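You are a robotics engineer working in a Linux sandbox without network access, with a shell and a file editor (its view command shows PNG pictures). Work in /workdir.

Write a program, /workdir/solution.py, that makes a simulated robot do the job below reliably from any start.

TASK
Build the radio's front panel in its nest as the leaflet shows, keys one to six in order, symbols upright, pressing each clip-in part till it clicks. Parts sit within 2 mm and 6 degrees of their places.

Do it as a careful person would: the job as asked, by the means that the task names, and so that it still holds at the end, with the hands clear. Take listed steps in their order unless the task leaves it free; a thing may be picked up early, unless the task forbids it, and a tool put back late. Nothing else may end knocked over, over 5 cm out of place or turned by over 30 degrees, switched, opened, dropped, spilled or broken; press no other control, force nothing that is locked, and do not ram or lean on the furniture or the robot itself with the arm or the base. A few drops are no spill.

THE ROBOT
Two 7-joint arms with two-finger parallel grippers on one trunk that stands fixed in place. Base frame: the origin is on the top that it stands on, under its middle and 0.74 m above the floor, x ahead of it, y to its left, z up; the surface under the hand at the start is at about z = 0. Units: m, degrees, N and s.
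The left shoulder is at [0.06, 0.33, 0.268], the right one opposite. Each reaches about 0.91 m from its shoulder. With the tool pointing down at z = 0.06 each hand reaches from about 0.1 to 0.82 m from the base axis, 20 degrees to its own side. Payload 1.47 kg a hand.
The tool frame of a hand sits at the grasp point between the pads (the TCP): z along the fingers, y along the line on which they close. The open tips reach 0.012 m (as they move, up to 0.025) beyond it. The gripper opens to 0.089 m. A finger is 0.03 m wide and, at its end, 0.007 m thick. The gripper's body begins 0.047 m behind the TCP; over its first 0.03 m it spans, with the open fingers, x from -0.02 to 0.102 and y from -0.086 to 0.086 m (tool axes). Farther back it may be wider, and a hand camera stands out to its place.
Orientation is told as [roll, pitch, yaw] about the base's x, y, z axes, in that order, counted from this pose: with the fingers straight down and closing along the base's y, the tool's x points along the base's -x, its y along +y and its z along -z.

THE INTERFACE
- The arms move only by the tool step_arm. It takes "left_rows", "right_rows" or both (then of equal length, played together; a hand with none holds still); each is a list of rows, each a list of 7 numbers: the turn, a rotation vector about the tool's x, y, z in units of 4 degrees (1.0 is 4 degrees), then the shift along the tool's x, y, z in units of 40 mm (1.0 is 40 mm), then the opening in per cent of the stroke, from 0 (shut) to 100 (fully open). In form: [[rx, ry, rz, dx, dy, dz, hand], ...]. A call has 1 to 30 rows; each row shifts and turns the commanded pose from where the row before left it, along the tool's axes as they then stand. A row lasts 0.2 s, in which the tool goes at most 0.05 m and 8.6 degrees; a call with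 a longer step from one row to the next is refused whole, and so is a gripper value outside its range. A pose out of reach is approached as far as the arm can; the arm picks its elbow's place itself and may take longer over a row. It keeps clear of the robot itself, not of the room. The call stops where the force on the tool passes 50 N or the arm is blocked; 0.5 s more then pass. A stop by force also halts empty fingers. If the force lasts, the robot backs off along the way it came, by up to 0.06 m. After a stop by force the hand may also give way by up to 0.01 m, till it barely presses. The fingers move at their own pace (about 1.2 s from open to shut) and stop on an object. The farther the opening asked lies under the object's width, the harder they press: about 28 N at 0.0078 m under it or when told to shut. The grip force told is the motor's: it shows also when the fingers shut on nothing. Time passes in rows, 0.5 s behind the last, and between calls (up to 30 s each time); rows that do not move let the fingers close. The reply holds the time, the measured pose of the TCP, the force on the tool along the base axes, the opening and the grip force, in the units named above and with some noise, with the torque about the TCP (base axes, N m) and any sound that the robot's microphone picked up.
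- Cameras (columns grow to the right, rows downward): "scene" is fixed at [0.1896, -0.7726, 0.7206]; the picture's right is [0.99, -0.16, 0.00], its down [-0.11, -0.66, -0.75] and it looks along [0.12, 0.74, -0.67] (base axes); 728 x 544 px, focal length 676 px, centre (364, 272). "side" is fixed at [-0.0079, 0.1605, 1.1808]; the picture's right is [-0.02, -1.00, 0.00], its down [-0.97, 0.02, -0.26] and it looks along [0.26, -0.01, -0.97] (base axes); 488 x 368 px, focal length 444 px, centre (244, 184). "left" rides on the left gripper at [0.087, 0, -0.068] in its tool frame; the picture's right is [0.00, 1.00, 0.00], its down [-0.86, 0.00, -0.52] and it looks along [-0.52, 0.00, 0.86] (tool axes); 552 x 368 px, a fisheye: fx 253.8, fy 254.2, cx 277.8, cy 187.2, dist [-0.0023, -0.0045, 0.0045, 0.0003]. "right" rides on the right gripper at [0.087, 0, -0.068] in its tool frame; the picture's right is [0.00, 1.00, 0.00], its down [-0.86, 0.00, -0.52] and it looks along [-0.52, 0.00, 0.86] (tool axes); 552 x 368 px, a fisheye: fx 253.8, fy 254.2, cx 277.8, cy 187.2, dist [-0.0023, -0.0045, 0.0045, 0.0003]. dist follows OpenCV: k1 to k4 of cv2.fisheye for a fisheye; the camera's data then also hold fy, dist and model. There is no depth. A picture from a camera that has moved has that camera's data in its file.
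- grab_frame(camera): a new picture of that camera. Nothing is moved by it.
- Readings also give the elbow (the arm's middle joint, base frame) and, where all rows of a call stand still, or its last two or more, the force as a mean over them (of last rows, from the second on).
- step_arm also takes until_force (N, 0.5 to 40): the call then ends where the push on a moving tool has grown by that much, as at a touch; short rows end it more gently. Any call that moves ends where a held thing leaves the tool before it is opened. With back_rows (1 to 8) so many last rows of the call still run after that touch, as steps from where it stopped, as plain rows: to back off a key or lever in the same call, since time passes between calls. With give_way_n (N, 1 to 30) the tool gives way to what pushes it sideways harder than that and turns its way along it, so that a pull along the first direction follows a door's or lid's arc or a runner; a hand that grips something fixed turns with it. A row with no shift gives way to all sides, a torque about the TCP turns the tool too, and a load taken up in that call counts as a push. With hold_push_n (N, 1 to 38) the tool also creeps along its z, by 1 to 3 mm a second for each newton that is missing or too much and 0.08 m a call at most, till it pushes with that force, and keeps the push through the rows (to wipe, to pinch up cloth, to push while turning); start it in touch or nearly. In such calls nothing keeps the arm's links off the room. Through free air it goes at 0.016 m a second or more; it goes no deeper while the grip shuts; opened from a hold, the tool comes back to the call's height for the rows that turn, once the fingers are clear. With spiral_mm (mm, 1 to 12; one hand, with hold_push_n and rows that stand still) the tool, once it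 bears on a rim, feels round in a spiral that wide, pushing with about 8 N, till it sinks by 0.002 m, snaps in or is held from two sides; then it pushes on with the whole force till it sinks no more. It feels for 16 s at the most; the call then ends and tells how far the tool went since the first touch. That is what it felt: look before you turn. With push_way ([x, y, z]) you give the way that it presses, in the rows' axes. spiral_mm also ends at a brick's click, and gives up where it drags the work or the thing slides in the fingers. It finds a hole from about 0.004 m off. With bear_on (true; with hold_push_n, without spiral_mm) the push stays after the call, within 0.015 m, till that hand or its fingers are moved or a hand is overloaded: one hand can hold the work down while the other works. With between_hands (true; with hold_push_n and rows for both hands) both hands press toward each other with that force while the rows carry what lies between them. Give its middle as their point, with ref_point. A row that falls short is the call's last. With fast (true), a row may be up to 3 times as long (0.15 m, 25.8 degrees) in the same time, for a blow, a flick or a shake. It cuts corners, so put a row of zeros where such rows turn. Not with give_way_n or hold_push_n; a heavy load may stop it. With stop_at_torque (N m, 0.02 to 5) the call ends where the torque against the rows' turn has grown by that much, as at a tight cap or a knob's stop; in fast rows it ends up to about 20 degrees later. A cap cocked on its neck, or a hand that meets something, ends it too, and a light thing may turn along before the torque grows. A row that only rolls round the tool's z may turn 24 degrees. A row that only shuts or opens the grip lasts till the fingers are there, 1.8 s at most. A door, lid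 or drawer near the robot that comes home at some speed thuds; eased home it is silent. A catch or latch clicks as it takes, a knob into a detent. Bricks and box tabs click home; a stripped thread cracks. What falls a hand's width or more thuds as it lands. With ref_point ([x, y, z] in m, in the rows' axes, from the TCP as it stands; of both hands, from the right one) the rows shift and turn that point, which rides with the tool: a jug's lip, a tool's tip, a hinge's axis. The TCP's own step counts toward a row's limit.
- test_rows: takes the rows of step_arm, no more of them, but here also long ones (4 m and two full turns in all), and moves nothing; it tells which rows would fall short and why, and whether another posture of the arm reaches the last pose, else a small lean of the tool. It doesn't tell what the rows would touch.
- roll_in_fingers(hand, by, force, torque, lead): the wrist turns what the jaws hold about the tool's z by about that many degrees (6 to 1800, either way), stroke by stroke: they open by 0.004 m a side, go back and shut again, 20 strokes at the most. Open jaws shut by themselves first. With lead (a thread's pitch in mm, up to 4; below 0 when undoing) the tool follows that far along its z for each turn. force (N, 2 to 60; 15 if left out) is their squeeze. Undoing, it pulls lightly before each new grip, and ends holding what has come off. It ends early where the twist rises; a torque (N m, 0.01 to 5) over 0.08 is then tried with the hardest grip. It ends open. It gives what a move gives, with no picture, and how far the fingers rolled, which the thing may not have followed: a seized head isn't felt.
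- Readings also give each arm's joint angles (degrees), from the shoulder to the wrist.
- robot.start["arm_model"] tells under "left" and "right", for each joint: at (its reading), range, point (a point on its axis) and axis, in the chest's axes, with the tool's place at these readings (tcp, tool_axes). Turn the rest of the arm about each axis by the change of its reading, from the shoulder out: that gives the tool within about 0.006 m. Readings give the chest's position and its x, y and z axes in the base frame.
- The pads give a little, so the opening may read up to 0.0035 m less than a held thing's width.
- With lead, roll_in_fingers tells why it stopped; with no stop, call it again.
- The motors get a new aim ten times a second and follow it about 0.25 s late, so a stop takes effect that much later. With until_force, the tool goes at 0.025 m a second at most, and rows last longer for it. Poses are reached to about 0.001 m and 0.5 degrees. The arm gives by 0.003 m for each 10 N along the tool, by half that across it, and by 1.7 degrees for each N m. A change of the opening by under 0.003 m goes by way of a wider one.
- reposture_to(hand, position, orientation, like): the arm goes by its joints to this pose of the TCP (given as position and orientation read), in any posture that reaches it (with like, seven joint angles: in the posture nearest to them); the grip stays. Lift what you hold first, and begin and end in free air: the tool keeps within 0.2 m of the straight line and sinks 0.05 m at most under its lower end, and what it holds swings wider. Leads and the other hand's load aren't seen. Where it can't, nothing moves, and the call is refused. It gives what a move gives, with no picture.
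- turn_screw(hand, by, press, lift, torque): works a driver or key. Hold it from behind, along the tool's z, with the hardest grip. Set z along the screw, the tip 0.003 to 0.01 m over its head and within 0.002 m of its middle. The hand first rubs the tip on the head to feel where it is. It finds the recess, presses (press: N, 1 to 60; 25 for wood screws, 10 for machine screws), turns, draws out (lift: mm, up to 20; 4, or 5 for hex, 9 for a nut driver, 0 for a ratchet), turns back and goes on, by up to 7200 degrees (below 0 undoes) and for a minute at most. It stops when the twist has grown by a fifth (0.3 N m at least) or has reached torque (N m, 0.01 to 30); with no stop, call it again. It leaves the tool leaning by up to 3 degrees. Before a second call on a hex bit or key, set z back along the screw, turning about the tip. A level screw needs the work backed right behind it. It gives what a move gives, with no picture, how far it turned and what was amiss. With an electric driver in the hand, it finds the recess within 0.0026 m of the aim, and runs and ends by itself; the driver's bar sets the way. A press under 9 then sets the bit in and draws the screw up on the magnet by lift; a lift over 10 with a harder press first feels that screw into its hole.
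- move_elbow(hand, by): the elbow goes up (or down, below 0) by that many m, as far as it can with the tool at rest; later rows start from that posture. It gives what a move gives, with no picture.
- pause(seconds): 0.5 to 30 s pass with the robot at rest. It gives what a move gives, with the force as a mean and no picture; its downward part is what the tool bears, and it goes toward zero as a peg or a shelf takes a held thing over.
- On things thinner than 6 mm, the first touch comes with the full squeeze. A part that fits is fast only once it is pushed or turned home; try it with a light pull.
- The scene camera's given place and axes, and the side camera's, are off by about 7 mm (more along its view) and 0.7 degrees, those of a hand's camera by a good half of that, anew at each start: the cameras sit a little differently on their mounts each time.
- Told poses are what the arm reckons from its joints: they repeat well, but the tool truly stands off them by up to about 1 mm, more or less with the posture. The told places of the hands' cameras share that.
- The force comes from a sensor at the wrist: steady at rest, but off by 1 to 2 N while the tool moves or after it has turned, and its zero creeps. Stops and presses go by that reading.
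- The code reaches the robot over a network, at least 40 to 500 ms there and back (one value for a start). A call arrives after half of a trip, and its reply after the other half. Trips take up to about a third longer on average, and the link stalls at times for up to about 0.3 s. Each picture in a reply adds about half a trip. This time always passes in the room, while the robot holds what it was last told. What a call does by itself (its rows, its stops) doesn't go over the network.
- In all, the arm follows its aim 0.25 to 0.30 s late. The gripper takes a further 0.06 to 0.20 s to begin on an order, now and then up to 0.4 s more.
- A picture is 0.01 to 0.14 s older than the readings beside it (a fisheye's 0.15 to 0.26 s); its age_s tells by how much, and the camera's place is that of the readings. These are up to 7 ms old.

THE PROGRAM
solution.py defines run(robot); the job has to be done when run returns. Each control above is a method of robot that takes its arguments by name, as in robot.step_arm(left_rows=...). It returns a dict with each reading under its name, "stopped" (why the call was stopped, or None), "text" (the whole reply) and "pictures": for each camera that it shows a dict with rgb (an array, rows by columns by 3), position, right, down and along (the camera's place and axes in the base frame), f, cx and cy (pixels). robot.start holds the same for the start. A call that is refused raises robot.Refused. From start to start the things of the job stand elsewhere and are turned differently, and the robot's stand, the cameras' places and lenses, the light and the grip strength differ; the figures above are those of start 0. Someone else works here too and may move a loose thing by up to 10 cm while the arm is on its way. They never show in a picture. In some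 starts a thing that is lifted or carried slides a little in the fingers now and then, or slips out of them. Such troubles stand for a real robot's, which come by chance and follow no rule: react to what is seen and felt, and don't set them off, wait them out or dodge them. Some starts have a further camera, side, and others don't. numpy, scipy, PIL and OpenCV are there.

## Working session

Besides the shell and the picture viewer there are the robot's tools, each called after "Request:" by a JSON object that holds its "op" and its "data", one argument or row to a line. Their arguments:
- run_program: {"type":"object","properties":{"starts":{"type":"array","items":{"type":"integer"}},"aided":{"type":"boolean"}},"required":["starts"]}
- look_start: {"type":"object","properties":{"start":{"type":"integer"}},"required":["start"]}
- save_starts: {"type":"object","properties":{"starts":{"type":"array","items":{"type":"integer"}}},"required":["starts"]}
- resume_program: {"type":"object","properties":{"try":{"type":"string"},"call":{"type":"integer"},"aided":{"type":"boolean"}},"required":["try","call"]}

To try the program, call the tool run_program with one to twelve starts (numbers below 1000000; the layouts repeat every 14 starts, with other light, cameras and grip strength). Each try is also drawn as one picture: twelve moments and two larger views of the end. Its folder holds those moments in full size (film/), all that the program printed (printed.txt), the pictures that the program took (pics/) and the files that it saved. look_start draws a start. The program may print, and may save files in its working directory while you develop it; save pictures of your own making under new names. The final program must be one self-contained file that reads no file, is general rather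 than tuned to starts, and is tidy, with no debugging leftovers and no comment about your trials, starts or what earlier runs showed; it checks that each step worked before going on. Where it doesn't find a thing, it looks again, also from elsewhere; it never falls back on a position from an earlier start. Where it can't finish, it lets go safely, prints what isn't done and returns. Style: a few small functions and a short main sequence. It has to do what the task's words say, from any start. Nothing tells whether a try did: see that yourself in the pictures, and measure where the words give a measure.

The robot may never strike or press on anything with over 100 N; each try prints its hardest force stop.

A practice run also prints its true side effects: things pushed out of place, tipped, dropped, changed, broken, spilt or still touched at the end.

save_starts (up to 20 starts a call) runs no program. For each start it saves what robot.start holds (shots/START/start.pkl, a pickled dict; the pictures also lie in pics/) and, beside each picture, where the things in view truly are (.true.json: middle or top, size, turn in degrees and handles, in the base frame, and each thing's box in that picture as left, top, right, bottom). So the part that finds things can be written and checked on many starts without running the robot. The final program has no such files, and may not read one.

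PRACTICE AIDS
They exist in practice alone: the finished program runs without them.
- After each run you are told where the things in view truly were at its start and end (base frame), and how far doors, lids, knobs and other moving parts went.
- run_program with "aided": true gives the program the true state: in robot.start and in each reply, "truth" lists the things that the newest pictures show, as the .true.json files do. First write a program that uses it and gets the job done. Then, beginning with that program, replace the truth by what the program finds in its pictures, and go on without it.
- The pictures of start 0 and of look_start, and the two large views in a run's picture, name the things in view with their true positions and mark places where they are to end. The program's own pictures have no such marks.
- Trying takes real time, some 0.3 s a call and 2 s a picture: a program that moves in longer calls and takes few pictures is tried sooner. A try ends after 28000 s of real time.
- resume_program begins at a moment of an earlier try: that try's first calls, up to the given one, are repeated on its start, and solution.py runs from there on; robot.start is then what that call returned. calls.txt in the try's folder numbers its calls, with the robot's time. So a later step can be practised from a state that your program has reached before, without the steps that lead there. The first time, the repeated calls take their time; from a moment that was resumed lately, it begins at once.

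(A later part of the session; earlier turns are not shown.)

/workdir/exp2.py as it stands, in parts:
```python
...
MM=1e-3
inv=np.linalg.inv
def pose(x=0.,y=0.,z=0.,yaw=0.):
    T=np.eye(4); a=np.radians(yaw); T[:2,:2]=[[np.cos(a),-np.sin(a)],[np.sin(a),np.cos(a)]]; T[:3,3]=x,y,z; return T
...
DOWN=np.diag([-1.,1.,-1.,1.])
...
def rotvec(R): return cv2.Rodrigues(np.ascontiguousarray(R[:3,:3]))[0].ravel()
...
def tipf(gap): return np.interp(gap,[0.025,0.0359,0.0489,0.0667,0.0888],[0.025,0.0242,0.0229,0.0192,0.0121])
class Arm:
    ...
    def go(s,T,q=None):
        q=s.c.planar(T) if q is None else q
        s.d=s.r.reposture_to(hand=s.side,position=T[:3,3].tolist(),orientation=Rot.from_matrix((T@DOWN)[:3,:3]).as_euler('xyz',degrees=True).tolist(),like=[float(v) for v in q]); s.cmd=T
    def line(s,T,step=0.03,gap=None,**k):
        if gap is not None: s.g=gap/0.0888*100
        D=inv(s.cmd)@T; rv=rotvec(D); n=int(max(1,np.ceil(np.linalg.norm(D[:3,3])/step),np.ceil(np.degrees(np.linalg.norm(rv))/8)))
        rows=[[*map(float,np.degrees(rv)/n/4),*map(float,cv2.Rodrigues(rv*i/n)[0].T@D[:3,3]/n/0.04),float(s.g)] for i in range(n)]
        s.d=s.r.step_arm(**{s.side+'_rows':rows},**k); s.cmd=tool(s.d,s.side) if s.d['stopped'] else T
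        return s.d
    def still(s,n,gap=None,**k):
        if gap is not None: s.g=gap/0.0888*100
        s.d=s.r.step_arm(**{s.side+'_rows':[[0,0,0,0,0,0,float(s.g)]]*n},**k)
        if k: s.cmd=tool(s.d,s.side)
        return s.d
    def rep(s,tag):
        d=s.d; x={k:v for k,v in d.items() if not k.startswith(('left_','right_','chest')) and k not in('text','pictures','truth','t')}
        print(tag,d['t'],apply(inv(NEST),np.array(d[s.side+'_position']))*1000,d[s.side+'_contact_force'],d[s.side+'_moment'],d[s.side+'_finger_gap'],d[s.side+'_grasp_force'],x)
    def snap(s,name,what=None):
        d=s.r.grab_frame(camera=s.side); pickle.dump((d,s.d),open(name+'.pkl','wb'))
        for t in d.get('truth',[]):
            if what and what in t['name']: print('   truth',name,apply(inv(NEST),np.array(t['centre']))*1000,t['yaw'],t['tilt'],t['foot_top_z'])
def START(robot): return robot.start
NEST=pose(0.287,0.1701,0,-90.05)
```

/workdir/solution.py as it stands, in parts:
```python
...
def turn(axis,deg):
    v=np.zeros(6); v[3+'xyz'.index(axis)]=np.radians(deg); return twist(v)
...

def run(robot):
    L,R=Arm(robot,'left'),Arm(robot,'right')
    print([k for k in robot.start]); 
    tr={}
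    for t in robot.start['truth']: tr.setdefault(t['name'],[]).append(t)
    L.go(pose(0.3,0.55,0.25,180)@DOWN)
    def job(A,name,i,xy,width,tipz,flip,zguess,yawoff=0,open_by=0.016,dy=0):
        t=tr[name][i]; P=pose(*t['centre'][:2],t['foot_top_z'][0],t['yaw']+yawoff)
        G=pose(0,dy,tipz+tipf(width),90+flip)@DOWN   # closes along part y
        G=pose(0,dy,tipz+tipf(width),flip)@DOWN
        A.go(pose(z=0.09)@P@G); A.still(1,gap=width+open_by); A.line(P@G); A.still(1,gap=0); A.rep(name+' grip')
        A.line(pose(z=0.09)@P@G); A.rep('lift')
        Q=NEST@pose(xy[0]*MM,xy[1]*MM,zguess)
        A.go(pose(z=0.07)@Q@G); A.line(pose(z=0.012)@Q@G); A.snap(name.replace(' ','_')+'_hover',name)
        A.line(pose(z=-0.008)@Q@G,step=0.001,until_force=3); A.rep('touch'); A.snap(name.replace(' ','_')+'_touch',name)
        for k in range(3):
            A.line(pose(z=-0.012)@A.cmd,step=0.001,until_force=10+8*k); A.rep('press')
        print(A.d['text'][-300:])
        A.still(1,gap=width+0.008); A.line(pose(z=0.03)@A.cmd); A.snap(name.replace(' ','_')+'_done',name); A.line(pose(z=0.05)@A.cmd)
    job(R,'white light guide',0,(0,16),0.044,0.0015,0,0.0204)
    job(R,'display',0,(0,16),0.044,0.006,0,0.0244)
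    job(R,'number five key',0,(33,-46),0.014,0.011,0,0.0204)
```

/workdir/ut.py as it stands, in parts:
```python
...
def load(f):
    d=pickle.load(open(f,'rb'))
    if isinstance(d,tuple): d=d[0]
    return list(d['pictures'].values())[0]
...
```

View /workdir/runs/008_start0/film.png

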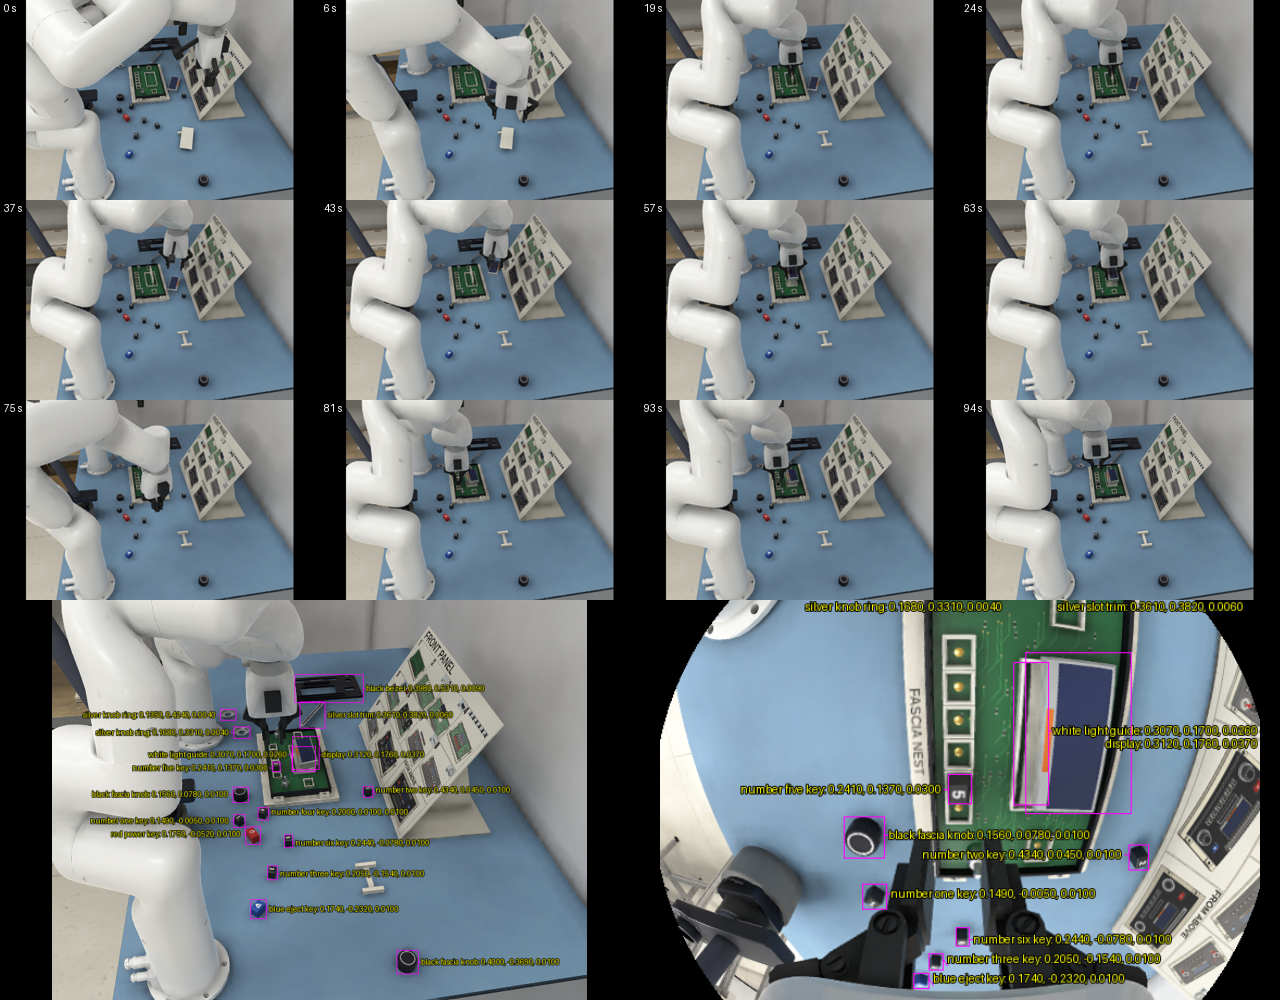

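```bash
cd /workdir && python3 - <<'E'
h=open('exp2.py').read()
h=h.replace("""x={k:v for k,v in d.items() if not k.startswith(('left_','right_','chest')) and k not in('text','pictures','truth','t')}""","""x=((d['stopped'] or '')[:75],d.get('heard'))""")
open('exp2.py','w').write(h)
open('solution.py','w').write(h+'''
def run(robot):
    L,R=Arm(robot,'left'),Arm(robot,'right')
    tr={}
    for t in robot.start['truth']: tr.setdefault(t['name'],[]).append(t)
    L.go(pose(0.3,0.55,0.25,180)@DOWN)
    def job(A,name,i,xy,width,tipz,flip,zguess,yaw=None,open_by=0.016,dy=0,dx=0,squeeze=0.008,probes=(),press=(10,18,26),up=0.012):
        t=tr[name][i]; P=pose(*t['centre'][:2],t['foot_top_z'][0],t['yaw'] if yaw is None else yaw)
        G=pose(dx,dy,tipz+tipf(width),flip)@DOWN
        A.go(pose(z=0.09)@P@G); A.still(1,gap=width+open_by); A.line(P@G); A.still(1,gap=width-squeeze); A.rep(name+' grip')
        A.line(pose(z=0.09)@P@G); A.rep('lift'); tag=name.replace(' ','_')+str(i)
        Q=NEST@pose(xy[0]*MM,xy[1]*MM,zguess); print('   seat TCP z',(Q@G)[2,3])
        A.go(pose(z=0.07)@Q@G); A.line(pose(z=up)@Q@G); A.snap(tag+'_hover',name)
        for o in probes:
            O=Q@pose(o[0]*MM,o[1]*MM)
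            A.line(pose(z=up)@O@G); A.line(pose(z=0.0035)@O@G,step=0.001,until_force=3); A.rep(f'probe {o}'); A.line(pose(z=up)@O@G)
        A.line(pose(z=up)@Q@G)
        A.line(pose(z=-0.008)@Q@G,step=0.0015,until_force=3); A.rep('touch'); A.snap(tag+'_touch',name)
        for k in press:
            A.line(pose(z=-0.02)@A.cmd,step=0.001,until_force=k); A.rep(f'press {k}')
            if A.d.get('heard'): break
        A.still(1,gap=width+0.008); A.rep('open'); A.line(pose(z=0.03)@A.cmd); A.snap(tag+'_done',name)
        if not press:
            A.still(1,gap=0); A.line(pose(z=-0.018)@A.cmd)
            for k in (3,10,20): A.line(pose(z=-0.028)@A.cmd,step=0.001,until_force=k); A.rep(f'push {k}')
        A.line(pose(z=0.05)@A.cmd)
    pr=[(0,o) for o in(-2.5,-1.75,-1,1,1.75,2.5)]
    job(R,'white light guide',0,(0,16),0.044,0.001,0,0.0204,squeeze=0.002,press=())
    job(R,'display',0,(0,16),0.044,0.006,0,0.0244,probes=[],up=0.008)
    job(R,'number four key',0,(11,-46),0.014,0.011,0,0.0204,probes=pr,up=0.009)
    job(R,'number five key',0,(33,-46),0.014,0.011,0,0.0204,dx=0.003,press=(8,12,16,20))
    job(R,'red power key',0,(-92,20),0.016,0.011,0,0.0204,press=(8,12,16,20))
    job(R,'blue eject key',0,(92,20),0.016,0.011,0,0.0204,press=(8,12,16,20))
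    R.go(pose(0.35,-0.3,0.25,180)@DOWN)
    job(L,'black bezel',0,(0,0),0.012,0.007,0,0.0288,dy=-0.022,up=0.028)
    job(L,'silver slot trim',0,(0,53),0.010,0.007,0,0.0338,press=(8,12,16,20))
    job(L,'silver knob ring',0,(-96,-32),0.041,0.002,0,0.0338,yaw=180,up=0.022)
''')
E
```

```text
(no output)
```

Request:
{"op": "run_program", "data": {
  "starts": [0],
  "aided": true
}}

```text
start 0: the program crashed; ended at 157 s after 107 calls; force stops 0; side effects: none; picture: runs/009_start0/film.png
truly, at the start (base frame, m): white light guide middle [0.39, -0.192, 0.012], turned -108.0 degrees; silver knob ring middle [0.168, 0.331, 0.004], turned -47.0 degrees; silver knob ring middle [0.135, 0.424, 0.004], turned -3.0 degrees; display middle [0.408, 0.137, 0.007], turned 68.0 degrees; number one key middle [0.149, -0.005, 0.01], turned -47.0 degrees; number two key middle [0.434, 0.045, 0.01], turned -74.0 degrees; number three key middle [0.205, -0.154, 0.01], turned -109.0 degrees; number four key middle [0.2, 0.01, 0.01], turned -120.0 degrees; number five key middle [0.291, -0.115, 0.01], turned -72.0 degrees; number six key middle [0.244, -0.078, 0.01], turned -91.0 degrees; red power key middle [0.175, -0.052, 0.01], turned -65.0 degrees; blue eject key middle [0.174, -0.232, 0.01], turned 47.0 degrees; black bezel middle [0.398, 0.531, 0.009], turned 180.0 degrees; silver slot trim middle [0.361, 0.382, 0.006], turned 56.0 degrees; black fascia knob middle [0.156, 0.078, 0.01], turned 6.0 degrees; black fascia knob middle [0.4, -0.369, 0.01], turned -71.0 degrees
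truly, at the end (base frame, m): white light guide middle [0.303, 0.17, 0.022], turned -90.0 degrees; silver knob ring middle [0.168, 0.331, 0.004], turned -47.0 degrees; silver knob ring middle [0.135, 0.424, 0.004], turned -3.0 degrees; display middle [0.303, 0.17, 0.031], turned -90.0 degrees; number one key middle [0.149, -0.005, 0.01], turned -47.0 degrees; number two key middle [0.434, 0.045, 0.01], turned -74.0 degrees; number three key middle [0.205, -0.154, 0.01], turned -109.0 degrees; number four key middle [0.241, 0.159, 0.03], turned -90.0 degrees; number five key middle [0.298, -0.042, 0.01], turned -78.0 degrees; number six key middle [0.244, -0.078, 0.01], turned -91.0 degrees; red power key middle [0.307, 0.262, 0.03], turned -90.0 degrees; blue eject key middle [0.174, -0.232, 0.01], turned 47.0 degrees; black bezel middle [0.398, 0.531, 0.009], turned 180.0 degrees; silver slot trim middle [0.361, 0.382, 0.006], turned 56.0 degrees; black fascia knob middle [0.156, 0.078, 0.01], turned 6.0 degrees; black fascia knob middle [0.4, -0.369, 0.01], turned -71.0 degrees
 20 132.6 [ 36.34 -45.67  50.5 ] [-0.1, 0.0, 0.7] [-0.05, 0.0, 0.0] 0.0065 0.0 ('stopped in row 10 (right hand): the force on the tool changed by as much as', None)
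open 134.1 [ 36.34 -44.97  50.9 ] [1.5, -0.1, 0.7] [0.0, -0.04, 0.0] 0.0221 0.1 ('', None)
   truth number_five_key0_done [212.09  11.19  10.  ] -78.0 0 [0.0, 0.019]
red power key grip 142.7 [ 222.5  -111.51   35.9 ] [0.9, -0.9, 0.8] [0.13, 0.14, 0.01] 0.016 17.9 ('', None)
lift 144.1 [ 222.6  -111.81  126.4 ] [0.9, -0.6, 0.0] [0.08, 0.13, 0.02] 0.016 17.8 ('', None)
   seat TCP z 0.056400000000000006
   truth red_power_key0_hover [-91.92  20.92  42.  ] -90.0 0 [0.033, 0.052]
touch 151.4 [-91.92  20.02  60.3 ] [-0.2, -0.7, 1.1] [0.0, -0.01, 0.0] 0.016 17.6 ('stopped in row 9 (right hand): the force on the tool changed by as much as ', None)
   truth red_power_key0_touch [-91.92  20.92  34.  ] -90.0 0 [0.024, 0.044]
press 8 153.6 [-91.52  19.62  55.8 ] [-0.6, -0.6, -0.4] [-0.02, -0.01, 0.01] 0.016 17.1 ('stopped in row 6 (right hand): the force on the tool changed by as much as ', 'snap')
open 154.7 [-92.22  20.82  56.7 ] [0.0, 0.0, 0.2] [-0.01, -0.01, -0.01] 0.0245 0.0 ('', None)
   truth red_power_key0_done [-91.92  19.92  30.  ] -90.0 0 [0.02, 0.039]
Traceback (most recent call last):
  File "solution.py", line 106, in run
    job(R,'blue eject key',0,(92,20),0.016,0.011,0,0.0204,press=(8,12,16,20))
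    ~~~^^^^^^^^^^^^^^^^^^^^^^^^^^^^^^^^^^^^^^^^^^^^^^^^^^^^^^^^^^^^^^^^^^^^^^
  File "solution.py", line 83, in job
    A.go(pose(z=0.09)@P@G); A.still(1,gap=width+open_by); A.line(P@G); A.still(1,gap=width-squeeze); A.rep(name+' grip')
    ~~~~^^^^^^^^^^^^^^^^^^
  File "solution.py", line 53, in go
    s.d=s.r.reposture_to(hand=s.side,position=T[:3,3].tolist(),orientation=Rot.from_matrix((T@DOWN)[:3,:3]).as_euler('xyz',degrees=True).tolist(),like=[float(v) for v in q]); s.cmd=T
        ~~~~~~~~~~~~~~~~^^^^^^^^^^^^^^^^^^^^^^^^^^^^^^^^^^^^^^^^^^^^^^^^^^^^^^^^^^^^^^^^^^^^^^^^^^^^^^^^^^^^^^^^^^^^^^^^^^^^^^^^^^^^^^^^^^^^^^^^^^^^^^^^^^^^^^^^^^^^^^^^^^^^^
Refused: it found no way there; nothing moved
```

```bash
cd /workdir && sed -e "s/(right hand): the force on the tool changed[^']*/F/g" runs/009_start0/printed.txt | cut -c1-160 | head -52
```

```text
white light guide grip 10.1 [361.91 102.92  34.2 ] [-3.4, 3.7, -1.7] [-0.48, -0.54, -0.02] 0.0439 5.2 ('', None)
lift 11.4 [362.21 103.02 124.4 ] [-3.0, 3.9, -1.9] [-0.53, -0.48, -0.04] 0.0439 4.8 ('', None)
   seat TCP z 0.04479
   truth white_light_guide0_hover [ 0.09 17.   35.  ] -90.0 1 [0.032, 0.037]
touch 19.4 [-0.51 16.5  50.8 ] [0.0, -0.5, 0.9] [0.06, 0.01, 0.0] 0.0439 4.6 ('stopped in row 8 F', None)
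   truth white_light_guide0_touch [ 0.09 17.   29.  ] -90.0 1 [0.026, 0.031]
open 20.8 [-0.41 16.5  50.7 ] [0.3, -0.4, 0.3] [0.05, 0.06, 0.0] 0.0517 0.0 ('', None)
   truth white_light_guide0_done [ 0.09 16.   22.  ] -90.0 0 [0.02, 0.024]
push 3 29.2 [-0.51 16.8  47.9 ] [-0.4, -0.1, 0.2] [0.04, -0.06, 0.0] 0.0 22.7 ('stopped in row 18 F', None)
push 10 31.2 [-0.61 16.7  47.9 ] [0.0, -0.2, 0.7] [0.01, 0.02, -0.01] 0.0 22.1 ('stopped in row 7 F', None)
push 20 34.2 [-0.61 16.7  47.9 ] [0.2, 0.0, 0.8] [0.04, 0.0, 0.01] 0.0 22.1 ('stopped in row 11 F', None)
display grip 45.3 [ 33.59 121.13  29.3 ] [0.1, -1.0, 1.0] [0.07, 0.08, 0.02] 0.0439 27.2 ('', None)
lift 46.6 [ 33.69 120.93 120.  ] [0.8, -0.6, 0.2] [0.08, 0.12, 0.01] 0.0439 27.4 ('', None)
   seat TCP z 0.053790000000000004
   truth display0_hover [ 0.09 17.   40.  ] -90.0 0 [0.033, 0.047]
touch 55.9 [-0.21 15.7  55.3 ] [-1.1, -0.6, 0.2] [0.06, -0.09, -0.03] 0.0439 28.0 ('stopped in row 7 F', None)
   truth display0_touch [ 0.09 16.   33.  ] -90.0 0 [0.026, 0.04]
press 10 57.9 [-0.11 15.6  53.4 ] [0.4, 1.0, -2.6] [-0.02, 0.09, -0.05] 0.0439 27.1 ('stopped in row 6 F', 'snap')
open 59.2 [-0.21 16.1  55.2 ] [0.6, 0.3, 0.0] [-0.04, 0.11, 0.0] 0.052 0.1 ('', None)
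   truth display0_done [ 0.09 16.   31.  ] -90.0 0 [0.024, 0.038]
number four key grip 67.6 [160.18 -86.36  36.1 ] [0.2, 1.0, -0.1] [-0.13, 0.02, -0.01] 0.0139 19.4 ('', None)
lift 69.1 [159.98 -86.36 126.7 ] [-0.1, 1.0, -0.4] [-0.13, -0.02, -0.01] 0.0139 20.0 ('', None)
   seat TCP z 0.056400000000000006
   truth number_four_key0_hover [ 12.14 -45.99  39.  ] -90.0 0 [0.03, 0.049]
probe (0, -2.5) 76.2 [ 10.84 -47.69  61.1 ] [1.1, 0.3, 1.0] [-0.04, -0.01, -0.01] 0.0139 20.1 ('stopped in row 6 F', None)
probe (0, -1.75) 80.5 [ 11.44 -49.09  62.  ] [0.4, -0.2, 1.0] [0.06, 0.05, 0.01] 0.0139 19.2 ('stopped in row 6 F', None)
probe (0, -1) 84.5 [ 11.04 -46.69  60.  ] [0.2, 0.0, 0.2] [0.01, -0.03, 0.0] 0.0139 19.8 ('', None)
probe (0, 1) 88.3 [ 10.74 -44.99  61.2 ] [-0.2, 0.7, 0.6] [-0.08, 0.05, 0.02] 0.0139 19.2 ('stopped in row 6 F', None)
probe (0, 1.75) 92.4 [ 11.04 -43.99  61.8 ] [-0.2, -0.2, 0.7] [0.06, -0.07, -0.01] 0.0139 19.6 ('stopped in row 6 F', None)
probe (0, 2.5) 96.4 [ 10.64 -43.89  61.9 ] [0.1, 0.1, 1.0] [0.02, 0.0, 0.0] 0.0139 19.3 ('stopped in row 6 F', None)
touch 100.9 [ 10.94 -45.09  61.1 ] [-0.8, 0.1, 0.4] [0.02, 0.01, 0.0] 0.0139 19.9 ('stopped in row 6 F', None)
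   truth number_four_key0_touch [ 11.14 -44.99  35.  ] -90.0 0 [0.025, 0.044]
press 10 104.1 [ 10.84 -46.39  56.2 ] [-2.0, 0.3, 0.7] [0.1, 0.09, -0.01] 0.0139 19.5 ('stopped in row 12 F', 'snap')
open 105.5 [ 11.14 -45.19  56.  ] [-0.1, 0.0, 0.3] [0.01, -0.02, -0.01] 0.0221 0.1 ('', None)
   truth number_four_key0_done [ 11.14 -45.99  30.  ] -90.0 0 [0.02, 0.039]
number five key grip 114.0 [288.2    5.25  36.5 ] [0.7, -0.7, 0.3] [0.11, 0.1, 0.02] 0.0139 18.7 ('', None)
lift 115.3 [288.2    5.15 125.7 ] [0.1, -0.9, 0.4] [0.12, 0.03, 0.0] 0.0139 18.5 ('', None)
   seat TCP z 0.056400000000000006
   truth number_five_key0_hover [212.09  11.19  10.  ] -78.0 0 [0.0, 0.019]
touch 123.4 [ 36.54 -46.17  50.6 ] [-0.2, -0.1, 0.8] [-0.04, -0.01, 0.01] 0.0065 0.1 ('stopped in row 14 F', None)
   truth number_five_key0_touch [212.09  11.19  10.  ] -78.0 0 [0.0, 0.019]
press 8 125.4 [ 36.24 -45.97  50.6 ] [-0.1, -0.2, 0.0] [0.01, 0.0, -0.01] 0.0065 0.1 ('stopped in row 5 F', None)
press 12 127.3 [ 36.44 -45.97  50.6 ] [0.3, -0.5, 0.9] [0.0, 0.08, 0.0] 0.0065 0.1 ('stopped in row 6 F', None)
press 16 129.8 [ 36.24 -45.77  50.5 ] [-0.2, 0.0, 0.8] [-0.03, -0.04, 0.0] 0.0065 0.1 ('stopped in row 9 F', None)
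press 20 132.6 [ 36.34 -45.67  50.5 ] [-0.1, 0.0, 0.7] [-0.05, 0.0, 0.0] 0.0065 0.0 ('stopped in row 10 F', None)
open 134.1 [ 36.34 -44.97  50.9 ] [1.5, -0.1, 0.7] [0.0, -0.04, 0.0] 0.0221 0.1 ('', None)
   truth number_five_key0_done [212.09  11.19  10.  ] -78.0 0 [0.0, 0.019]
red power key grip 142.7 [ 222.5  -111.51   35.9 ] [0.9, -0.9, 0.8] [0.13, 0.14, 0.01] 0.016 17.9 ('', None)
lift 144.1 [ 222.6  -111.81  126.4 ] [0.9, -0.6, 0.0] [0.08, 0.13, 0.02] 0.016 17.8 ('', None)
   seat TCP z 0.056400000000000006
   truth red_power_key0_hover [-91.92  20.92  42.  ] -90.0 0 [0.033, 0.052]
touch 151.4 [-91.92  20.02  60.3 ] [-0.2, -0.7, 1.1] [0.0, -0.01, 0.0] 0.016 17.6 ('stopped in row 9 F', None)
```

```bash
cd /workdir && tail -5 runs/009_start0/calls.txt | cut -c1-200; python3 - <<'E'
h=open('exp2.py').read()
open('solution.py','w').write(h+'''
def run(robot):
    print('arm_model' in robot.start, list(robot.start.get('pictures',{})))
    L,R=Arm(robot,'left'),Arm(robot,'right')
    tr={'black bezel':[dict(centre=[0.398,0.531],yaw=180)],'silver slot trim':[dict(centre=[0.361,0.382],yaw=56)],'silver knob ring':[dict(centre=[0.168,0.331],yaw=0)],'black fascia knob':[dict(centre=[0.4,-0.369],yaw=0)]}
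    def job(A,name,i,xy,width,tipz,flip,zguess,yaw=None,open_by=0.016,dy=0,dx=0,squeeze=0.008,probes=(),press=(10,18,26),up=0.012,low=0.0035,turn2=0):
        t=tr[name][i]; P=pose(*t['centre'][:2],0,t['yaw'] if yaw is None else yaw)
        G=pose(dx,dy,tipz+tipf(width),flip)@DOWN
        A.go(pose(z=0.09)@P@G); A.still(1,gap=width+open_by); A.line(P@G); A.still(1,gap=0); A.rep(name+' grip')
        A.line(pose(z=0.09)@P@G); A.rep('lift'); tag=name.replace(' ','_')+str(i)
        Q=NEST@pose(xy[0]*MM,xy[1]*MM,zguess,turn2); print('   seat TCP z',(Q@G)[2,3])
        A.go(pose(z=0.07)@Q@G); A.line(pose(z=up)@Q@G); A.still(1); A.snap(tag+'_hover',name)
        for o in probes:
            O=Q@pose(o[0]*MM,o[1]*MM)
            A.line(pose(z=up)@O@G); A.line(pose(z=low)@O@G,step=0.0015,until_force=3); A.rep(f'probe {o}'); A.line(pose(z=up)@O@G)
        A.line(pose(z=up)@Q@G)
        A.line(pose(z=-0.008)@Q@G,step=0.0015,until_force=3); A.rep('touch'); A.snap(tag+'_touch',name)
        for k in press:
            A.line(pose(z=-0.02)@A.cmd,step=0.001,until_force=k); A.rep(f'press {k}')
            if A.d.get('heard'): break
        A.still(1,gap=width+0.008); A.rep('open'); A.line(pose(z=0.03)@A.cmd); A.still(1); A.snap(tag+'_done',name)
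        A.line(pose(z=0.05)@A.cmd)
    R.go(pose(0.35,-0.3,0.25,180)@DOWN)
    job(L,'black bezel',0,(0,0),0.012,0.007,0,0.0288,dy=-0.022,up=0.028)
    job(L,'silver slot trim',0,(0,53),0.010,0.007,180,0.0338,press=(8,12,16,20),turn2=180)
    L.go(pose(0.3,0.62,0.25,180)@DOWN)
    job(R,'silver knob ring',0,(96,-32),0.041,0.002,0,0.0338,yaw=-30,up=0.022,probes=[(0,2),(0,-2)])
    job(R,'black fascia knob',0,(96,-32),0.031,0.008,0,0.038,yaw=-90,up=0.022,probes=[(0,2),(0,-2),(0,1),(0,-1)])
''')
E
```

```text
102 153.6 s step_arm
103 154.7 s step_arm
104 155.8 s step_arm
105 156.0 s grab_frame
106 157.2 s step_arm
```

Request:
{"op": "resume_program", "data": {
  "try": "009_start0",
  "call": 106,
  "aided": true
}}

```text
start 0: the program crashed; ended at 220 s after 42 calls; force stops 0; side effects: none; picture: runs/010_start0/film.png
truly, at the start (base frame, m): white light guide middle [0.39, -0.192, 0.012], turned -108.0 degrees; silver knob ring middle [0.168, 0.331, 0.004], turned -47.0 degrees; silver knob ring middle [0.135, 0.424, 0.004], turned -3.0 degrees; display middle [0.408, 0.137, 0.007], turned 68.0 degrees; number one key middle [0.149, -0.005, 0.01], turned -47.0 degrees; number two key middle [0.434, 0.045, 0.01], turned -74.0 degrees; number three key middle [0.205, -0.154, 0.01], turned -109.0 degrees; number four key middle [0.2, 0.01, 0.01], turned -120.0 degrees; number five key middle [0.291, -0.115, 0.01], turned -72.0 degrees; number six key middle [0.244, -0.078, 0.01], turned -91.0 degrees; red power key middle [0.175, -0.052, 0.01], turned -65.0 degrees; blue eject key middle [0.174, -0.232, 0.01], turned 47.0 degrees; black bezel middle [0.398, 0.531, 0.009], turned 180.0 degrees; silver slot trim middle [0.361, 0.382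, 0.006], turned 56.0 degrees; black fascia knob middle [0.156, 0.078, 0.01], turned 6.0 degrees; black fascia knob middle [0.4, -0.369, 0.01], turned -71.0 degrees
truly, at the end (base frame, m): white light guide middle [0.303, 0.17, 0.022], turned -90.0 degrees; silver knob ring middle [0.168, 0.331, 0.004], turned -47.0 degrees; silver knob ring middle [0.135, 0.424, 0.004], turned -3.0 degrees; display middle [0.303, 0.17, 0.031], turned -90.0 degrees; number one key middle [0.149, -0.005, 0.01], turned -47.0 degrees; number two key middle [0.434, 0.045, 0.01], turned -74.0 degrees; number three key middle [0.205, -0.154, 0.01], turned -109.0 degrees; number four key middle [0.241, 0.159, 0.031], turned -92.0 degrees; number five key middle [0.298, -0.042, 0.01], turned -78.0 degrees; number six key middle [0.244, -0.078, 0.01], turned -91.0 degrees; red power key middle [0.307, 0.262, 0.03], turned -90.0 degrees; blue eject key middle [0.174, -0.232, 0.01], turned 47.0 degrees; black bezel middle [0.287, 0.17, 0.037], turned -90.0 degrees; silver slot trim middle [0.34, 0.17, 0.04], turned 90.0 degrees; black fascia knob middle [0.156, 0.078, 0.01], turned 6.0 degrees; black fascia knob middle [0.4, -0.369, 0.01], turned -71.0 degrees
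0.0099 28.2 ('', None)
   seat TCP z 0.0658
   truth silver_slot_trim0_hover [ 0.05 53.   52.  ] 90.0 1 [0.046, 0.059]
touch 203.4 [-0.15 52.8  66.1 ] [0.2, 0.5, 0.2] [-0.12, 0.04, 0.01] 0.0099 28.3 ('stopped in row 11 (left hand): the force on the tool changed by as much as ', 'snap')
   truth silver_slot_trim0_touch [ 0.05 53.   40.  ] 90.0 0 [0.034, 0.046]
press 8 205.3 [-0.15 52.8  66.1 ] [0.3, 0.2, 0.0] [-0.06, 0.07, 0.02] 0.0099 28.2 ('stopped in row 5 (left hand): the force on the tool changed by as much as w', None)
press 12 207.0 [-0.15 52.8  66.  ] [0.2, 0.3, 0.7] [-0.07, 0.05, 0.02] 0.0099 28.3 ('stopped in row 5 (left hand): the force on the tool changed by as much as w', None)
press 16 209.2 [-0.15 52.8  66.  ] [-0.1, 0.1, 0.5] [-0.05, 0.0, 0.01] 0.0099 28.3 ('stopped in row 7 (left hand): the force on the tool changed by as much as w', None)
press 20 211.5 [-0.15 52.8  66.  ] [-0.3, 0.0, 0.7] [-0.03, 0.02, 0.01] 0.0099 28.2 ('stopped in row 8 (left hand): the force on the tool changed by as much as w', None)
open 212.8 [-0.15 52.8  66.  ] [0.1, 0.0, -0.1] [0.0, 0.02, -0.01] 0.018 0.1 ('', None)
   truth silver_slot_trim0_done [ 0.05 53.   40.  ] 90.0 0 [0.034, 0.046]
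Traceback (most recent call last):
  File "solution.py", line 100, in run
    job(R,'silver knob ring',0,(96,-32),0.041,0.002,0,0.0338,yaw=-30,up=0.022,probes=[(0,2),(0,-2)])
    ~~~^^^^^^^^^^^^^^^^^^^^^^^^^^^^^^^^^^^^^^^^^^^^^^^^^^^^^^^^^^^^^^^^^^^^^^^^^^^^^^^^^^^^^^^^^^^^^
  File "solution.py", line 82, in job
    A.go(pose(z=0.09)@P@G); A.still(1,gap=width+open_by); A.line(P@G); A.still(1,gap=0); A.rep(name+' grip')
    ~~~~^^^^^^^^^^^^^^^^^^
  File "solution.py", line 53, in go
    s.d=s.r.reposture_to(hand=s.side,position=T[:3,3].tolist(),orientation=Rot.from_matrix((T@DOWN)[:3,:3]).as_euler('xyz',degrees=True).tolist(),like=[float(v) for v in q]); s.cmd=T
        ~~~~~~~~~~~~~~~~^^^^^^^^^^^^^^^^^^^^^^^^^^^^^^^^^^^^^^^^^^^^^^^^^^^^^^^^^^^^^^^^^^^^^^^^^^^^^^^^^^^^^^^^^^^^^^^^^^^^^^^^^^^^^^^^^^^^^^^^^^^^^^^^^^^^^^^^^^^^^^^^^^^^^
Refused: it found no way there; nothing moved
```

```bash
cd /workdir && sed -e "s/(left hand): the force on the tool changed[^']*/F/g" runs/010_start0/printed.txt | cut -c1-160 | head -16; python3 - <<'E'
from ut import *
ims=[]
for f in ['009_start0/white_light_guide0_hover','009_start0/display0_hover','009_start0/number_four_key0_hover','009_start0/red_power_key0_done','010_start0/black_bezel0_hover','010_start0/black_bezel0_done','010_start0/silver_slot_trim0_hover','010_start0/silver_slot_trim0_done','009_start0/white_light_guide0_done']:
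    ims.append(load('runs/'+f+'.pkl')['rgb'][...,::-1])
cv2.imwrite('v/a.png',np.vstack([np.hstack(ims[i:i+3]) for i in(0,3,6)]))
E
```

```text
True []
black bezel grip 165.6 [-382.4   110.57   31.7 ] [-0.2, 0.0, -1.3] [0.07, -0.06, 0.01] 0.0119 28.1 ('', None)
lift 167.1 [-382.9   110.77  122.4 ] [0.0, 0.5, -2.0] [-0.03, -0.01, -0.01] 0.0119 28.0 ('', None)
   seat TCP z 0.0608
   truth black_bezel0_hover [-0.9 -0.  66. ] -90.0 0 [0.058, 0.075]
touch 178.6 [  0.42 -22.2   66.9 ] [0.2, -0.6, -0.6] [-0.01, 0.05, 0.0] 0.0119 27.8 ('stopped in row 18 F', None)
   truth black_bezel0_touch [ 0.1  0.  44. ] -90.0 0 [0.035, 0.052]
press 10 181.7 [  0.72 -22.2   59.8 ] [-0.8, -4.1, -3.5] [0.05, -0.05, 0.2] 0.0119 28.3 ('stopped in row 11 F', 'snap')
open 183.8 [  0.72 -22.5   59.7 ] [-1.7, 0.4, -0.2] [-0.08, 0.02, 0.01] 0.0201 0.1 ('', 'pop')
   truth black_bezel0_done [ 0.1  0.  37. ] -90.0 0 [0.028, 0.045]
silver slot trim grip 193.8 [-212.26   74.01   31.7 ] [-0.2, 0.2, 0.2] [-0.02, -0.04, 0.01] 0.0099 28.0 ('', None)
lift 195.1 [-212.16   73.51  122.1 ] [-0.6, -0.2, -0.4] [0.03, -0.1, 0.0] 0.0099 28.2 ('', None)
   seat TCP z 0.0658
   truth silver_slot_trim0_hover [ 0.05 53.   52.  ] 90.0 1 [0.046, 0.059]
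touch 203.4 [-0.15 52.8  66.1 ] [0.2, 0.5, 0.2] [-0.12, 0.04, 0.01] 0.0099 28.3 ('stopped in row 11 F', 'snap')
   truth silver_slot_trim0_touch [ 0.05 53.   40.  ] 90.0 0 [0.034, 0.046]
```

View /workdir/v/a.png

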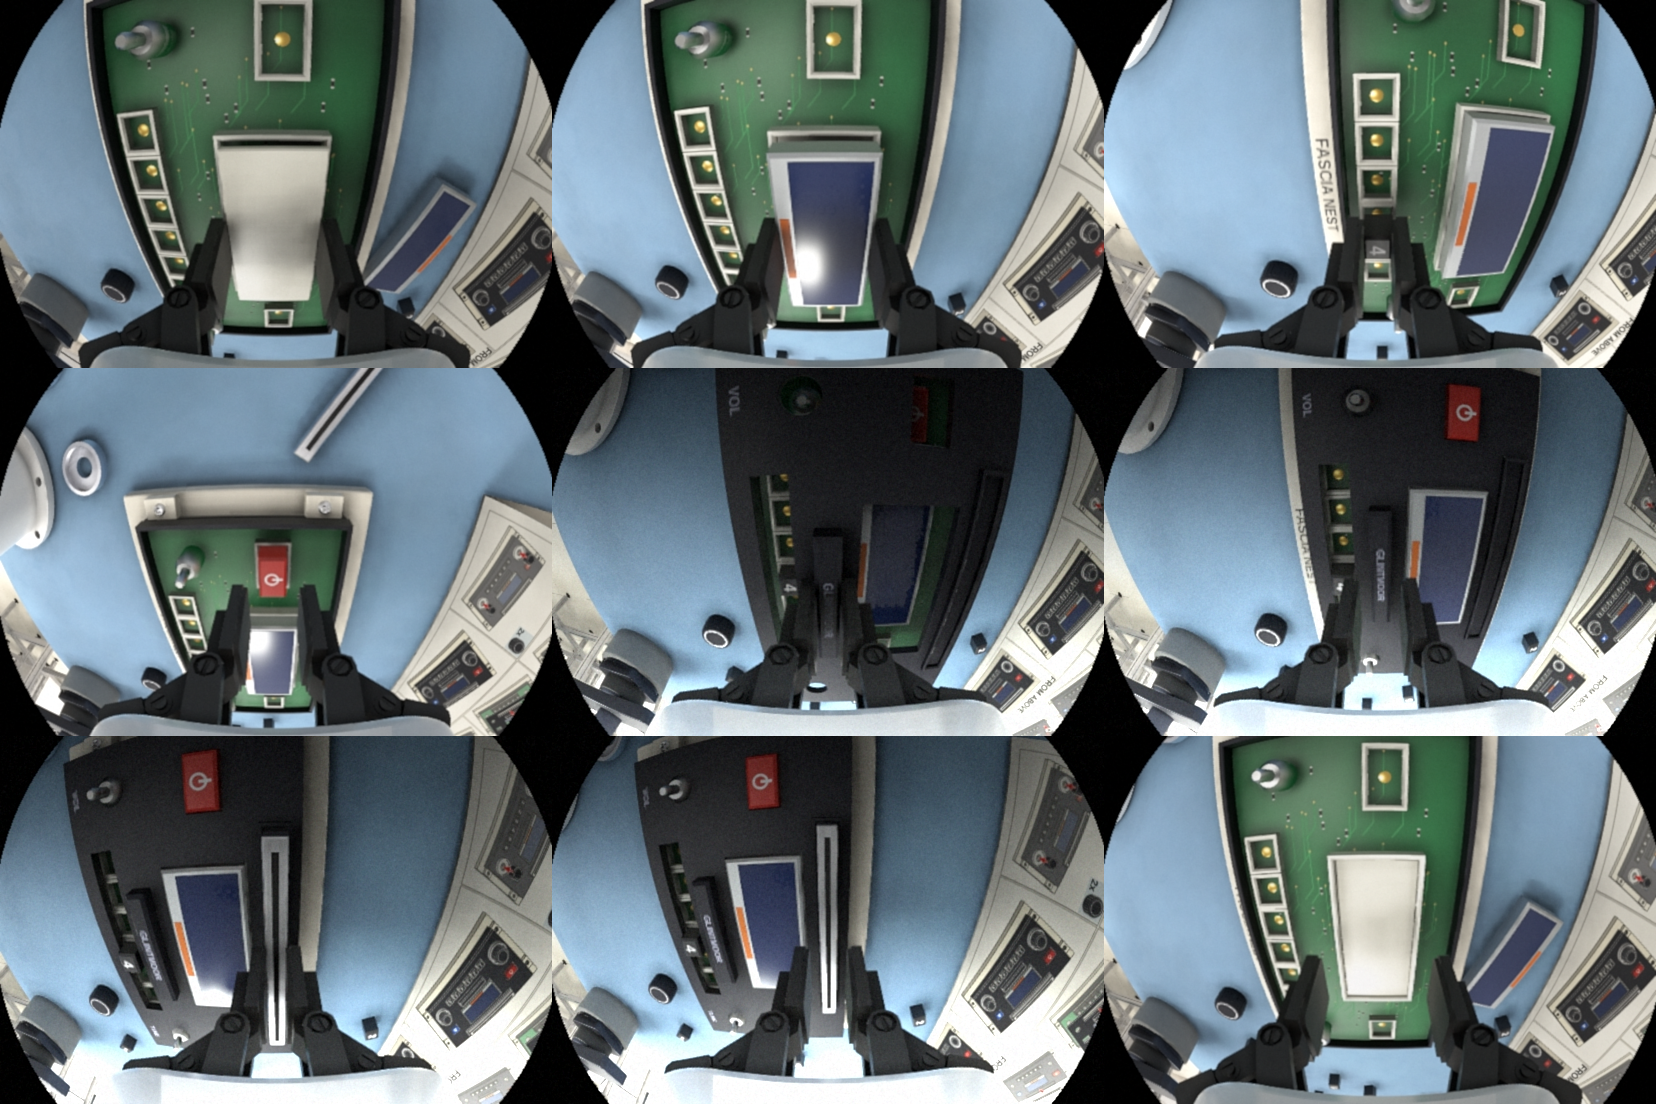

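```bash
cd /workdir && tail -3 runs/010_start0/calls.txt; python3 - <<'E'
s=open('solution.py').read()
s=s.replace("""    R.go(pose(0.35,-0.3,0.25,180)@DOWN)
    job(L,'black bezel',0,(0,0),0.012,0.007,0,0.0288,dy=-0.022,up=0.028)
    job(L,'silver slot trim',0,(0,53),0.010,0.007,180,0.0338,press=(8,12,16,20),turn2=180)
    L.go(pose(0.3,0.62,0.25,180)@DOWN)
""","""    R.go(pose(0.3,0.2,0.2,180)@DOWN)
""")
s=s.replace("turn2=0):","turn2=0,tilt=0):").replace("G=pose(dx,dy,tipz+tipf(width),flip)@DOWN","G=pose(dx,dy,tipz,flip)@turn('y',tilt)@pose(z=tipf(width))@DOWN")
s=s.replace("0.041,0.002,0,0.0338,yaw=-30,up=0.022,probes=[(0,2),(0,-2)])","0.041,0.004,0,0.0338,yaw=180,up=0.022,probes=[(0,2),(0,-2)],tilt=-14,dx=-0.005,turn2=90,low=0.001)")
open('solution.py','w').write(s)
E
```

```text
145 214.8 s grab_frame
146 216.0 s step_arm
147 220.2 s reposture_to
```

Request:
{"op": "resume_program", "data": {
  "try": "010_start0",
  "call": 147,
  "aided": true
}}

```text
start 0: the program crashed; ended at 223 s after 2 calls; force stops 0; side effects: none; picture: runs/011_start0/film.png
truly, at the start (base frame, m): white light guide middle [0.39, -0.192, 0.012], turned -108.0 degrees; silver knob ring middle [0.168, 0.331, 0.004], turned -47.0 degrees; silver knob ring middle [0.135, 0.424, 0.004], turned -3.0 degrees; display middle [0.408, 0.137, 0.007], turned 68.0 degrees; number one key middle [0.149, -0.005, 0.01], turned -47.0 degrees; number two key middle [0.434, 0.045, 0.01], turned -74.0 degrees; number three key middle [0.205, -0.154, 0.01], turned -109.0 degrees; number four key middle [0.2, 0.01, 0.01], turned -120.0 degrees; number five key middle [0.291, -0.115, 0.01], turned -72.0 degrees; number six key middle [0.244, -0.078, 0.01], turned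 -91.0 degrees; red power key middle [0.175, -0.052, 0.01], turned -65.0 degrees; blue eject key middle [0.174, -0.232, 0.01], turned 47.0 degrees; black bezel middle [0.398, 0.531, 0.009], turned 180.0 degrees; silver slot trim middle [0.361, 0.382, 0.006], turned 56.0 degrees; black fascia knob middle [0.156, 0.078, 0.01], turned 6.0 degrees; black fascia knob middle [0.4, -0.369, 0.01], turned -71.0 degrees
truly, at the end (base frame, m): silver knob ring middle [0.168, 0.331, 0.004], turned -47.0 degrees; silver knob ring middle [0.135, 0.424, 0.004], turned -3.0 degrees; display middle [0.303, 0.17, 0.031], turned -90.0 degrees; number one key middle [0.149, -0.005, 0.01], turned -47.0 degrees; number two key middle [0.434, 0.045, 0.01], turned -74.0 degrees; number three key middle [0.205, -0.154, 0.01], turned -109.0 degrees; number four key middle [0.241, 0.159, 0.031], turned -92.0 degrees; number five key middle [0.298, -0.042, 0.01], turned -78.0 degrees; number six key middle [0.244, -0.078, 0.01], turned -91.0 degrees; red power key middle [0.307, 0.262, 0.03], turned -90.0 degrees; blue eject key middle [0.174, -0.232, 0.01], turned 47.0 degrees; black bezel middle [0.287, 0.17, 0.037], turned -90.0 degrees; silver slot trim middle [0.34, 0.17, 0.04], turned 90.0 degrees; black fascia knob middle [0.156, 0.078, 0.01], turned 6.0 degrees; black fascia knob middle [0.4, -0.369, 0.01], turned -71.0 degrees; leaflet middle [0.564, 0.101, 0.133], turned -91.0 degrees
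True []
Traceback (most recent call last):
  File "solution.py", line 97, in run
    job(R,'silver knob ring',0,(96,-32),0.041,0.004,0,0.0338,yaw=180,up=0.022,probes=[(0,2),(0,-2)],tilt=-14,dx=-0.005,turn2=90,low=0.001)
    ~~~^^^^^^^^^^^^^^^^^^^^^^^^^^^^^^^^^^^^^^^^^^^^^^^^^^^^^^^^^^^^^^^^^^^^^^^^^^^^^^^^^^^^^^^^^^^^^^^^^^^^^^^^^^^^^^^^^^^^^^^^^^^^^^^^^^^
  File "solution.py", line 82, in job
    A.go(pose(z=0.09)@P@G); A.still(1,gap=width+open_by); A.line(P@G); A.still(1,gap=0); A.rep(name+' grip')
    ~~~~^^^^^^^^^^^^^^^^^^
  File "solution.py", line 53, in go
    s.d=s.r.reposture_to(hand=s.side,position=T[:3,3].tolist(),orientation=Rot.from_matrix((T@DOWN)[:3,:3]).as_euler('xyz',degrees=True).tolist(),like=[float(v) for v in q]); s.cmd=T
        ~~~~~~~~~~~~~~~~^^^^^^^^^^^^^^^^^^^^^^^^^^^^^^^^^^^^^^^^^^^^^^^^^^^^^^^^^^^^^^^^^^^^^^^^^^^^^^^^^^^^^^^^^^^^^^^^^^^^^^^^^^^^^^^^^^^^^^^^^^^^^^^^^^^^^^^^^^^^^^^^^^^^^
Refused: it found no way there; nothing moved
```

```bash
cd /workdir && python3 - <<'E'
h=open('exp2.py').read()
h+='''
def mkrows(T0,Ts,g):
    rows=[]
    for T in Ts:
        D=inv(T0)@T; rows.append([*map(float,np.degrees(rotvec(D))/4),*map(float,D[:3,3]/0.04),float(g)]); T0=T
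    return rows
'''
open('exp2.py','w').write(h)
open('solution.py','w').write(h+'''
def run(robot):
    L,R=Arm(robot,'left'),Arm(robot,'right')
    print(robot.start['left_joint angles'])
    for yaw,z,g in((180,0.03,60),(180,0.12,60),(-90,0.03,60),(-90,0.03,10),(0,0.03,60)):
        R.go(pose(0.3,0.33,0.12,yaw)@DOWN)
        d=robot.test_rows(right_rows=mkrows(R.cmd,[pose(0.3-0.005*i,0.33,z,yaw)@DOWN for i in range(30)],g))
        print(yaw,z,g,d['text'][:900])
''')
E
```

```text
(no output)
```

Request:
{"op": "resume_program", "data": {
  "try": "010_start0",
  "call": 147
}}

```text
start 0: the program ran to its end; ended at 231 s after 10 calls; force stops 0; side effects: none; picture: runs/012_start0/film.png
truly, at the start (base frame, m): white light guide middle [0.39, -0.192, 0.012], turned -108.0 degrees; silver knob ring middle [0.168, 0.331, 0.004], turned -47.0 degrees; silver knob ring middle [0.135, 0.424, 0.004], turned -3.0 degrees; display middle [0.408, 0.137, 0.007], turned 68.0 degrees; number one key middle [0.149, -0.005, 0.01], turned -47.0 degrees; number two key middle [0.434, 0.045, 0.01], turned -74.0 degrees; number three key middle [0.205, -0.154, 0.01], turned -109.0 degrees; number four key middle [0.2, 0.01, 0.01], turned -120.0 degrees; number five key middle [0.291, -0.115, 0.01], turned -72.0 degrees; number six key middle [0.244, -0.078, 0.01], turned -91.0 degrees; red power key middle [0.175, -0.052, 0.01], turned -65.0 degrees; blue eject key middle [0.174, -0.232, 0.01], turned 47.0 degrees; black bezel middle [0.398, 0.531, 0.009], turned 180.0 degrees; silver slot trim middle [0.361, 0.382, 0.006], turned 56.0 degrees; black fascia knob middle [0.156, 0.078, 0.01], turned 6.0 degrees; black fascia knob middle [0.4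, -0.369, 0.01], turned -71.0 degrees
truly, at the end (base frame, m): silver knob ring middle [0.168, 0.331, 0.004], turned -47.0 degrees; silver knob ring middle [0.135, 0.424, 0.004], turned -3.0 degrees; display middle [0.303, 0.17, 0.031], turned -90.0 degrees; number one key middle [0.149, -0.005, 0.01], turned -47.0 degrees; number two key middle [0.434, 0.045, 0.01], turned -74.0 degrees; number three key middle [0.205, -0.154, 0.01], turned -109.0 degrees; number four key middle [0.241, 0.159, 0.031], turned -92.0 degrees; number five key middle [0.298, -0.042, 0.01], turned -78.0 degrees; number six key middle [0.244, -0.078, 0.01], turned -91.0 degrees; red power key middle [0.307, 0.262, 0.03], turned -90.0 degrees; blue eject key middle [0.174, -0.232, 0.01], turned 47.0 degrees; black bezel middle [0.287, 0.17, 0.037], turned -90.0 degrees; silver slot trim middle [0.34, 0.17, 0.04], turned 90.0 degrees; black fascia knob middle [0.156, 0.078, 0.01], turned 6.0 degrees; black fascia knob middle [0.4, -0.369, 0.01], turned -71.0 degrees; leaflet middle [0.564, 0.101, 0.133], turned -91.0 degrees
[-50.4, -18.7, 0.1, 132.1, -0.1, 66.7, -50.2]
180 0.03 60 right hand would fall short: row 19, 20, 21, 22, 23, 24, 25, 26, 27, 28, 29, 30 (row 19: the arm would meet the other arm; short by 0.005 m and 0.0 degrees; no clear posture reaches the last pose from here)
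180 0.12 60 right hand would fall short: row 21, 22, 23, 24, 25, 26, 27, 28, 29, 30 (row 21: the arm would meet the other arm; short by 0.005 m and 0.0 degrees; no clear posture reaches the last pose from here)
-90 0.03 60 right hand would fall short: row 19, 20, 21, 22, 23, 24, 25, 26, 27, 28, 29, 30 (row 19: the arm would meet the other arm; short by 0.005 m and 0.0 degrees; no clear posture reaches the last pose from here)
-90 0.03 10 right hand would fall short: row 19, 20, 21, 22, 23, 24, 25, 26, 27, 28, 29, 30 (row 19: the arm would meet the other arm; short by 0.005 m and 0.0 degrees; no clear posture reaches the last pose from here)
0 0.03 60 right hand would fall short: row 13, 14, 15, 16, 17, 18, 19, 20, 21, 22, 23, 24, 25, 26, 27, 28, 29, 30 (row 13: the arm would meet the robot's body; short by 0.004 m and 0.0 degrees; no clear posture reaches the last pose from here)
```

```bash
cd /workdir && python3 - <<'E'
s=open('runs/011_start0/solution.py').read()
s=s.replace("""    R.go(pose(0.3,0.2,0.2,180)@DOWN)
""","""    L.go(pose(0.06,0.63,0.3,-90)@DOWN); L.go(pose(-0.2,0.38,0.3,-10)@DOWN)
    for yaw,z,g in((180,0.03,60),(180,0.12,60),(-90,0.03,60),(-90,0.03,10),(-90,0.03,100),(0,0.03,60)):
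        R.go(pose(0.3,0.33,0.12,yaw)@DOWN)
        d=robot.test_rows(right_rows=mkrows(R.cmd,[pose(0.25-0.004*i,0.33,z,yaw)@DOWN for i in range(30)],g))
        print(yaw,z,g,d['text'][d['text'].find('('):])
    R.go(pose(0.3,0.3,0.15,180)@DOWN)
""").replace("def run(robot)",open('exp2.py').read().split('NEST=pose(0.287,0.1701,0,-90.05)')[1]+"def run(robot)").replace('tilt=-14','tilt=-20').replace("0.041,0.004,","0.041,0.0058,").replace('dx=-0.005','dx=-0.009').replace("tilt=-20","tilt=20").replace("dx=-0.009","dx=-0.009")
s=s.replace("tilt=20,dx=-0.009","tilt=-20,dx=0.009")
open('solution.py','w').write(s)
E
```

```text
(no output)
```

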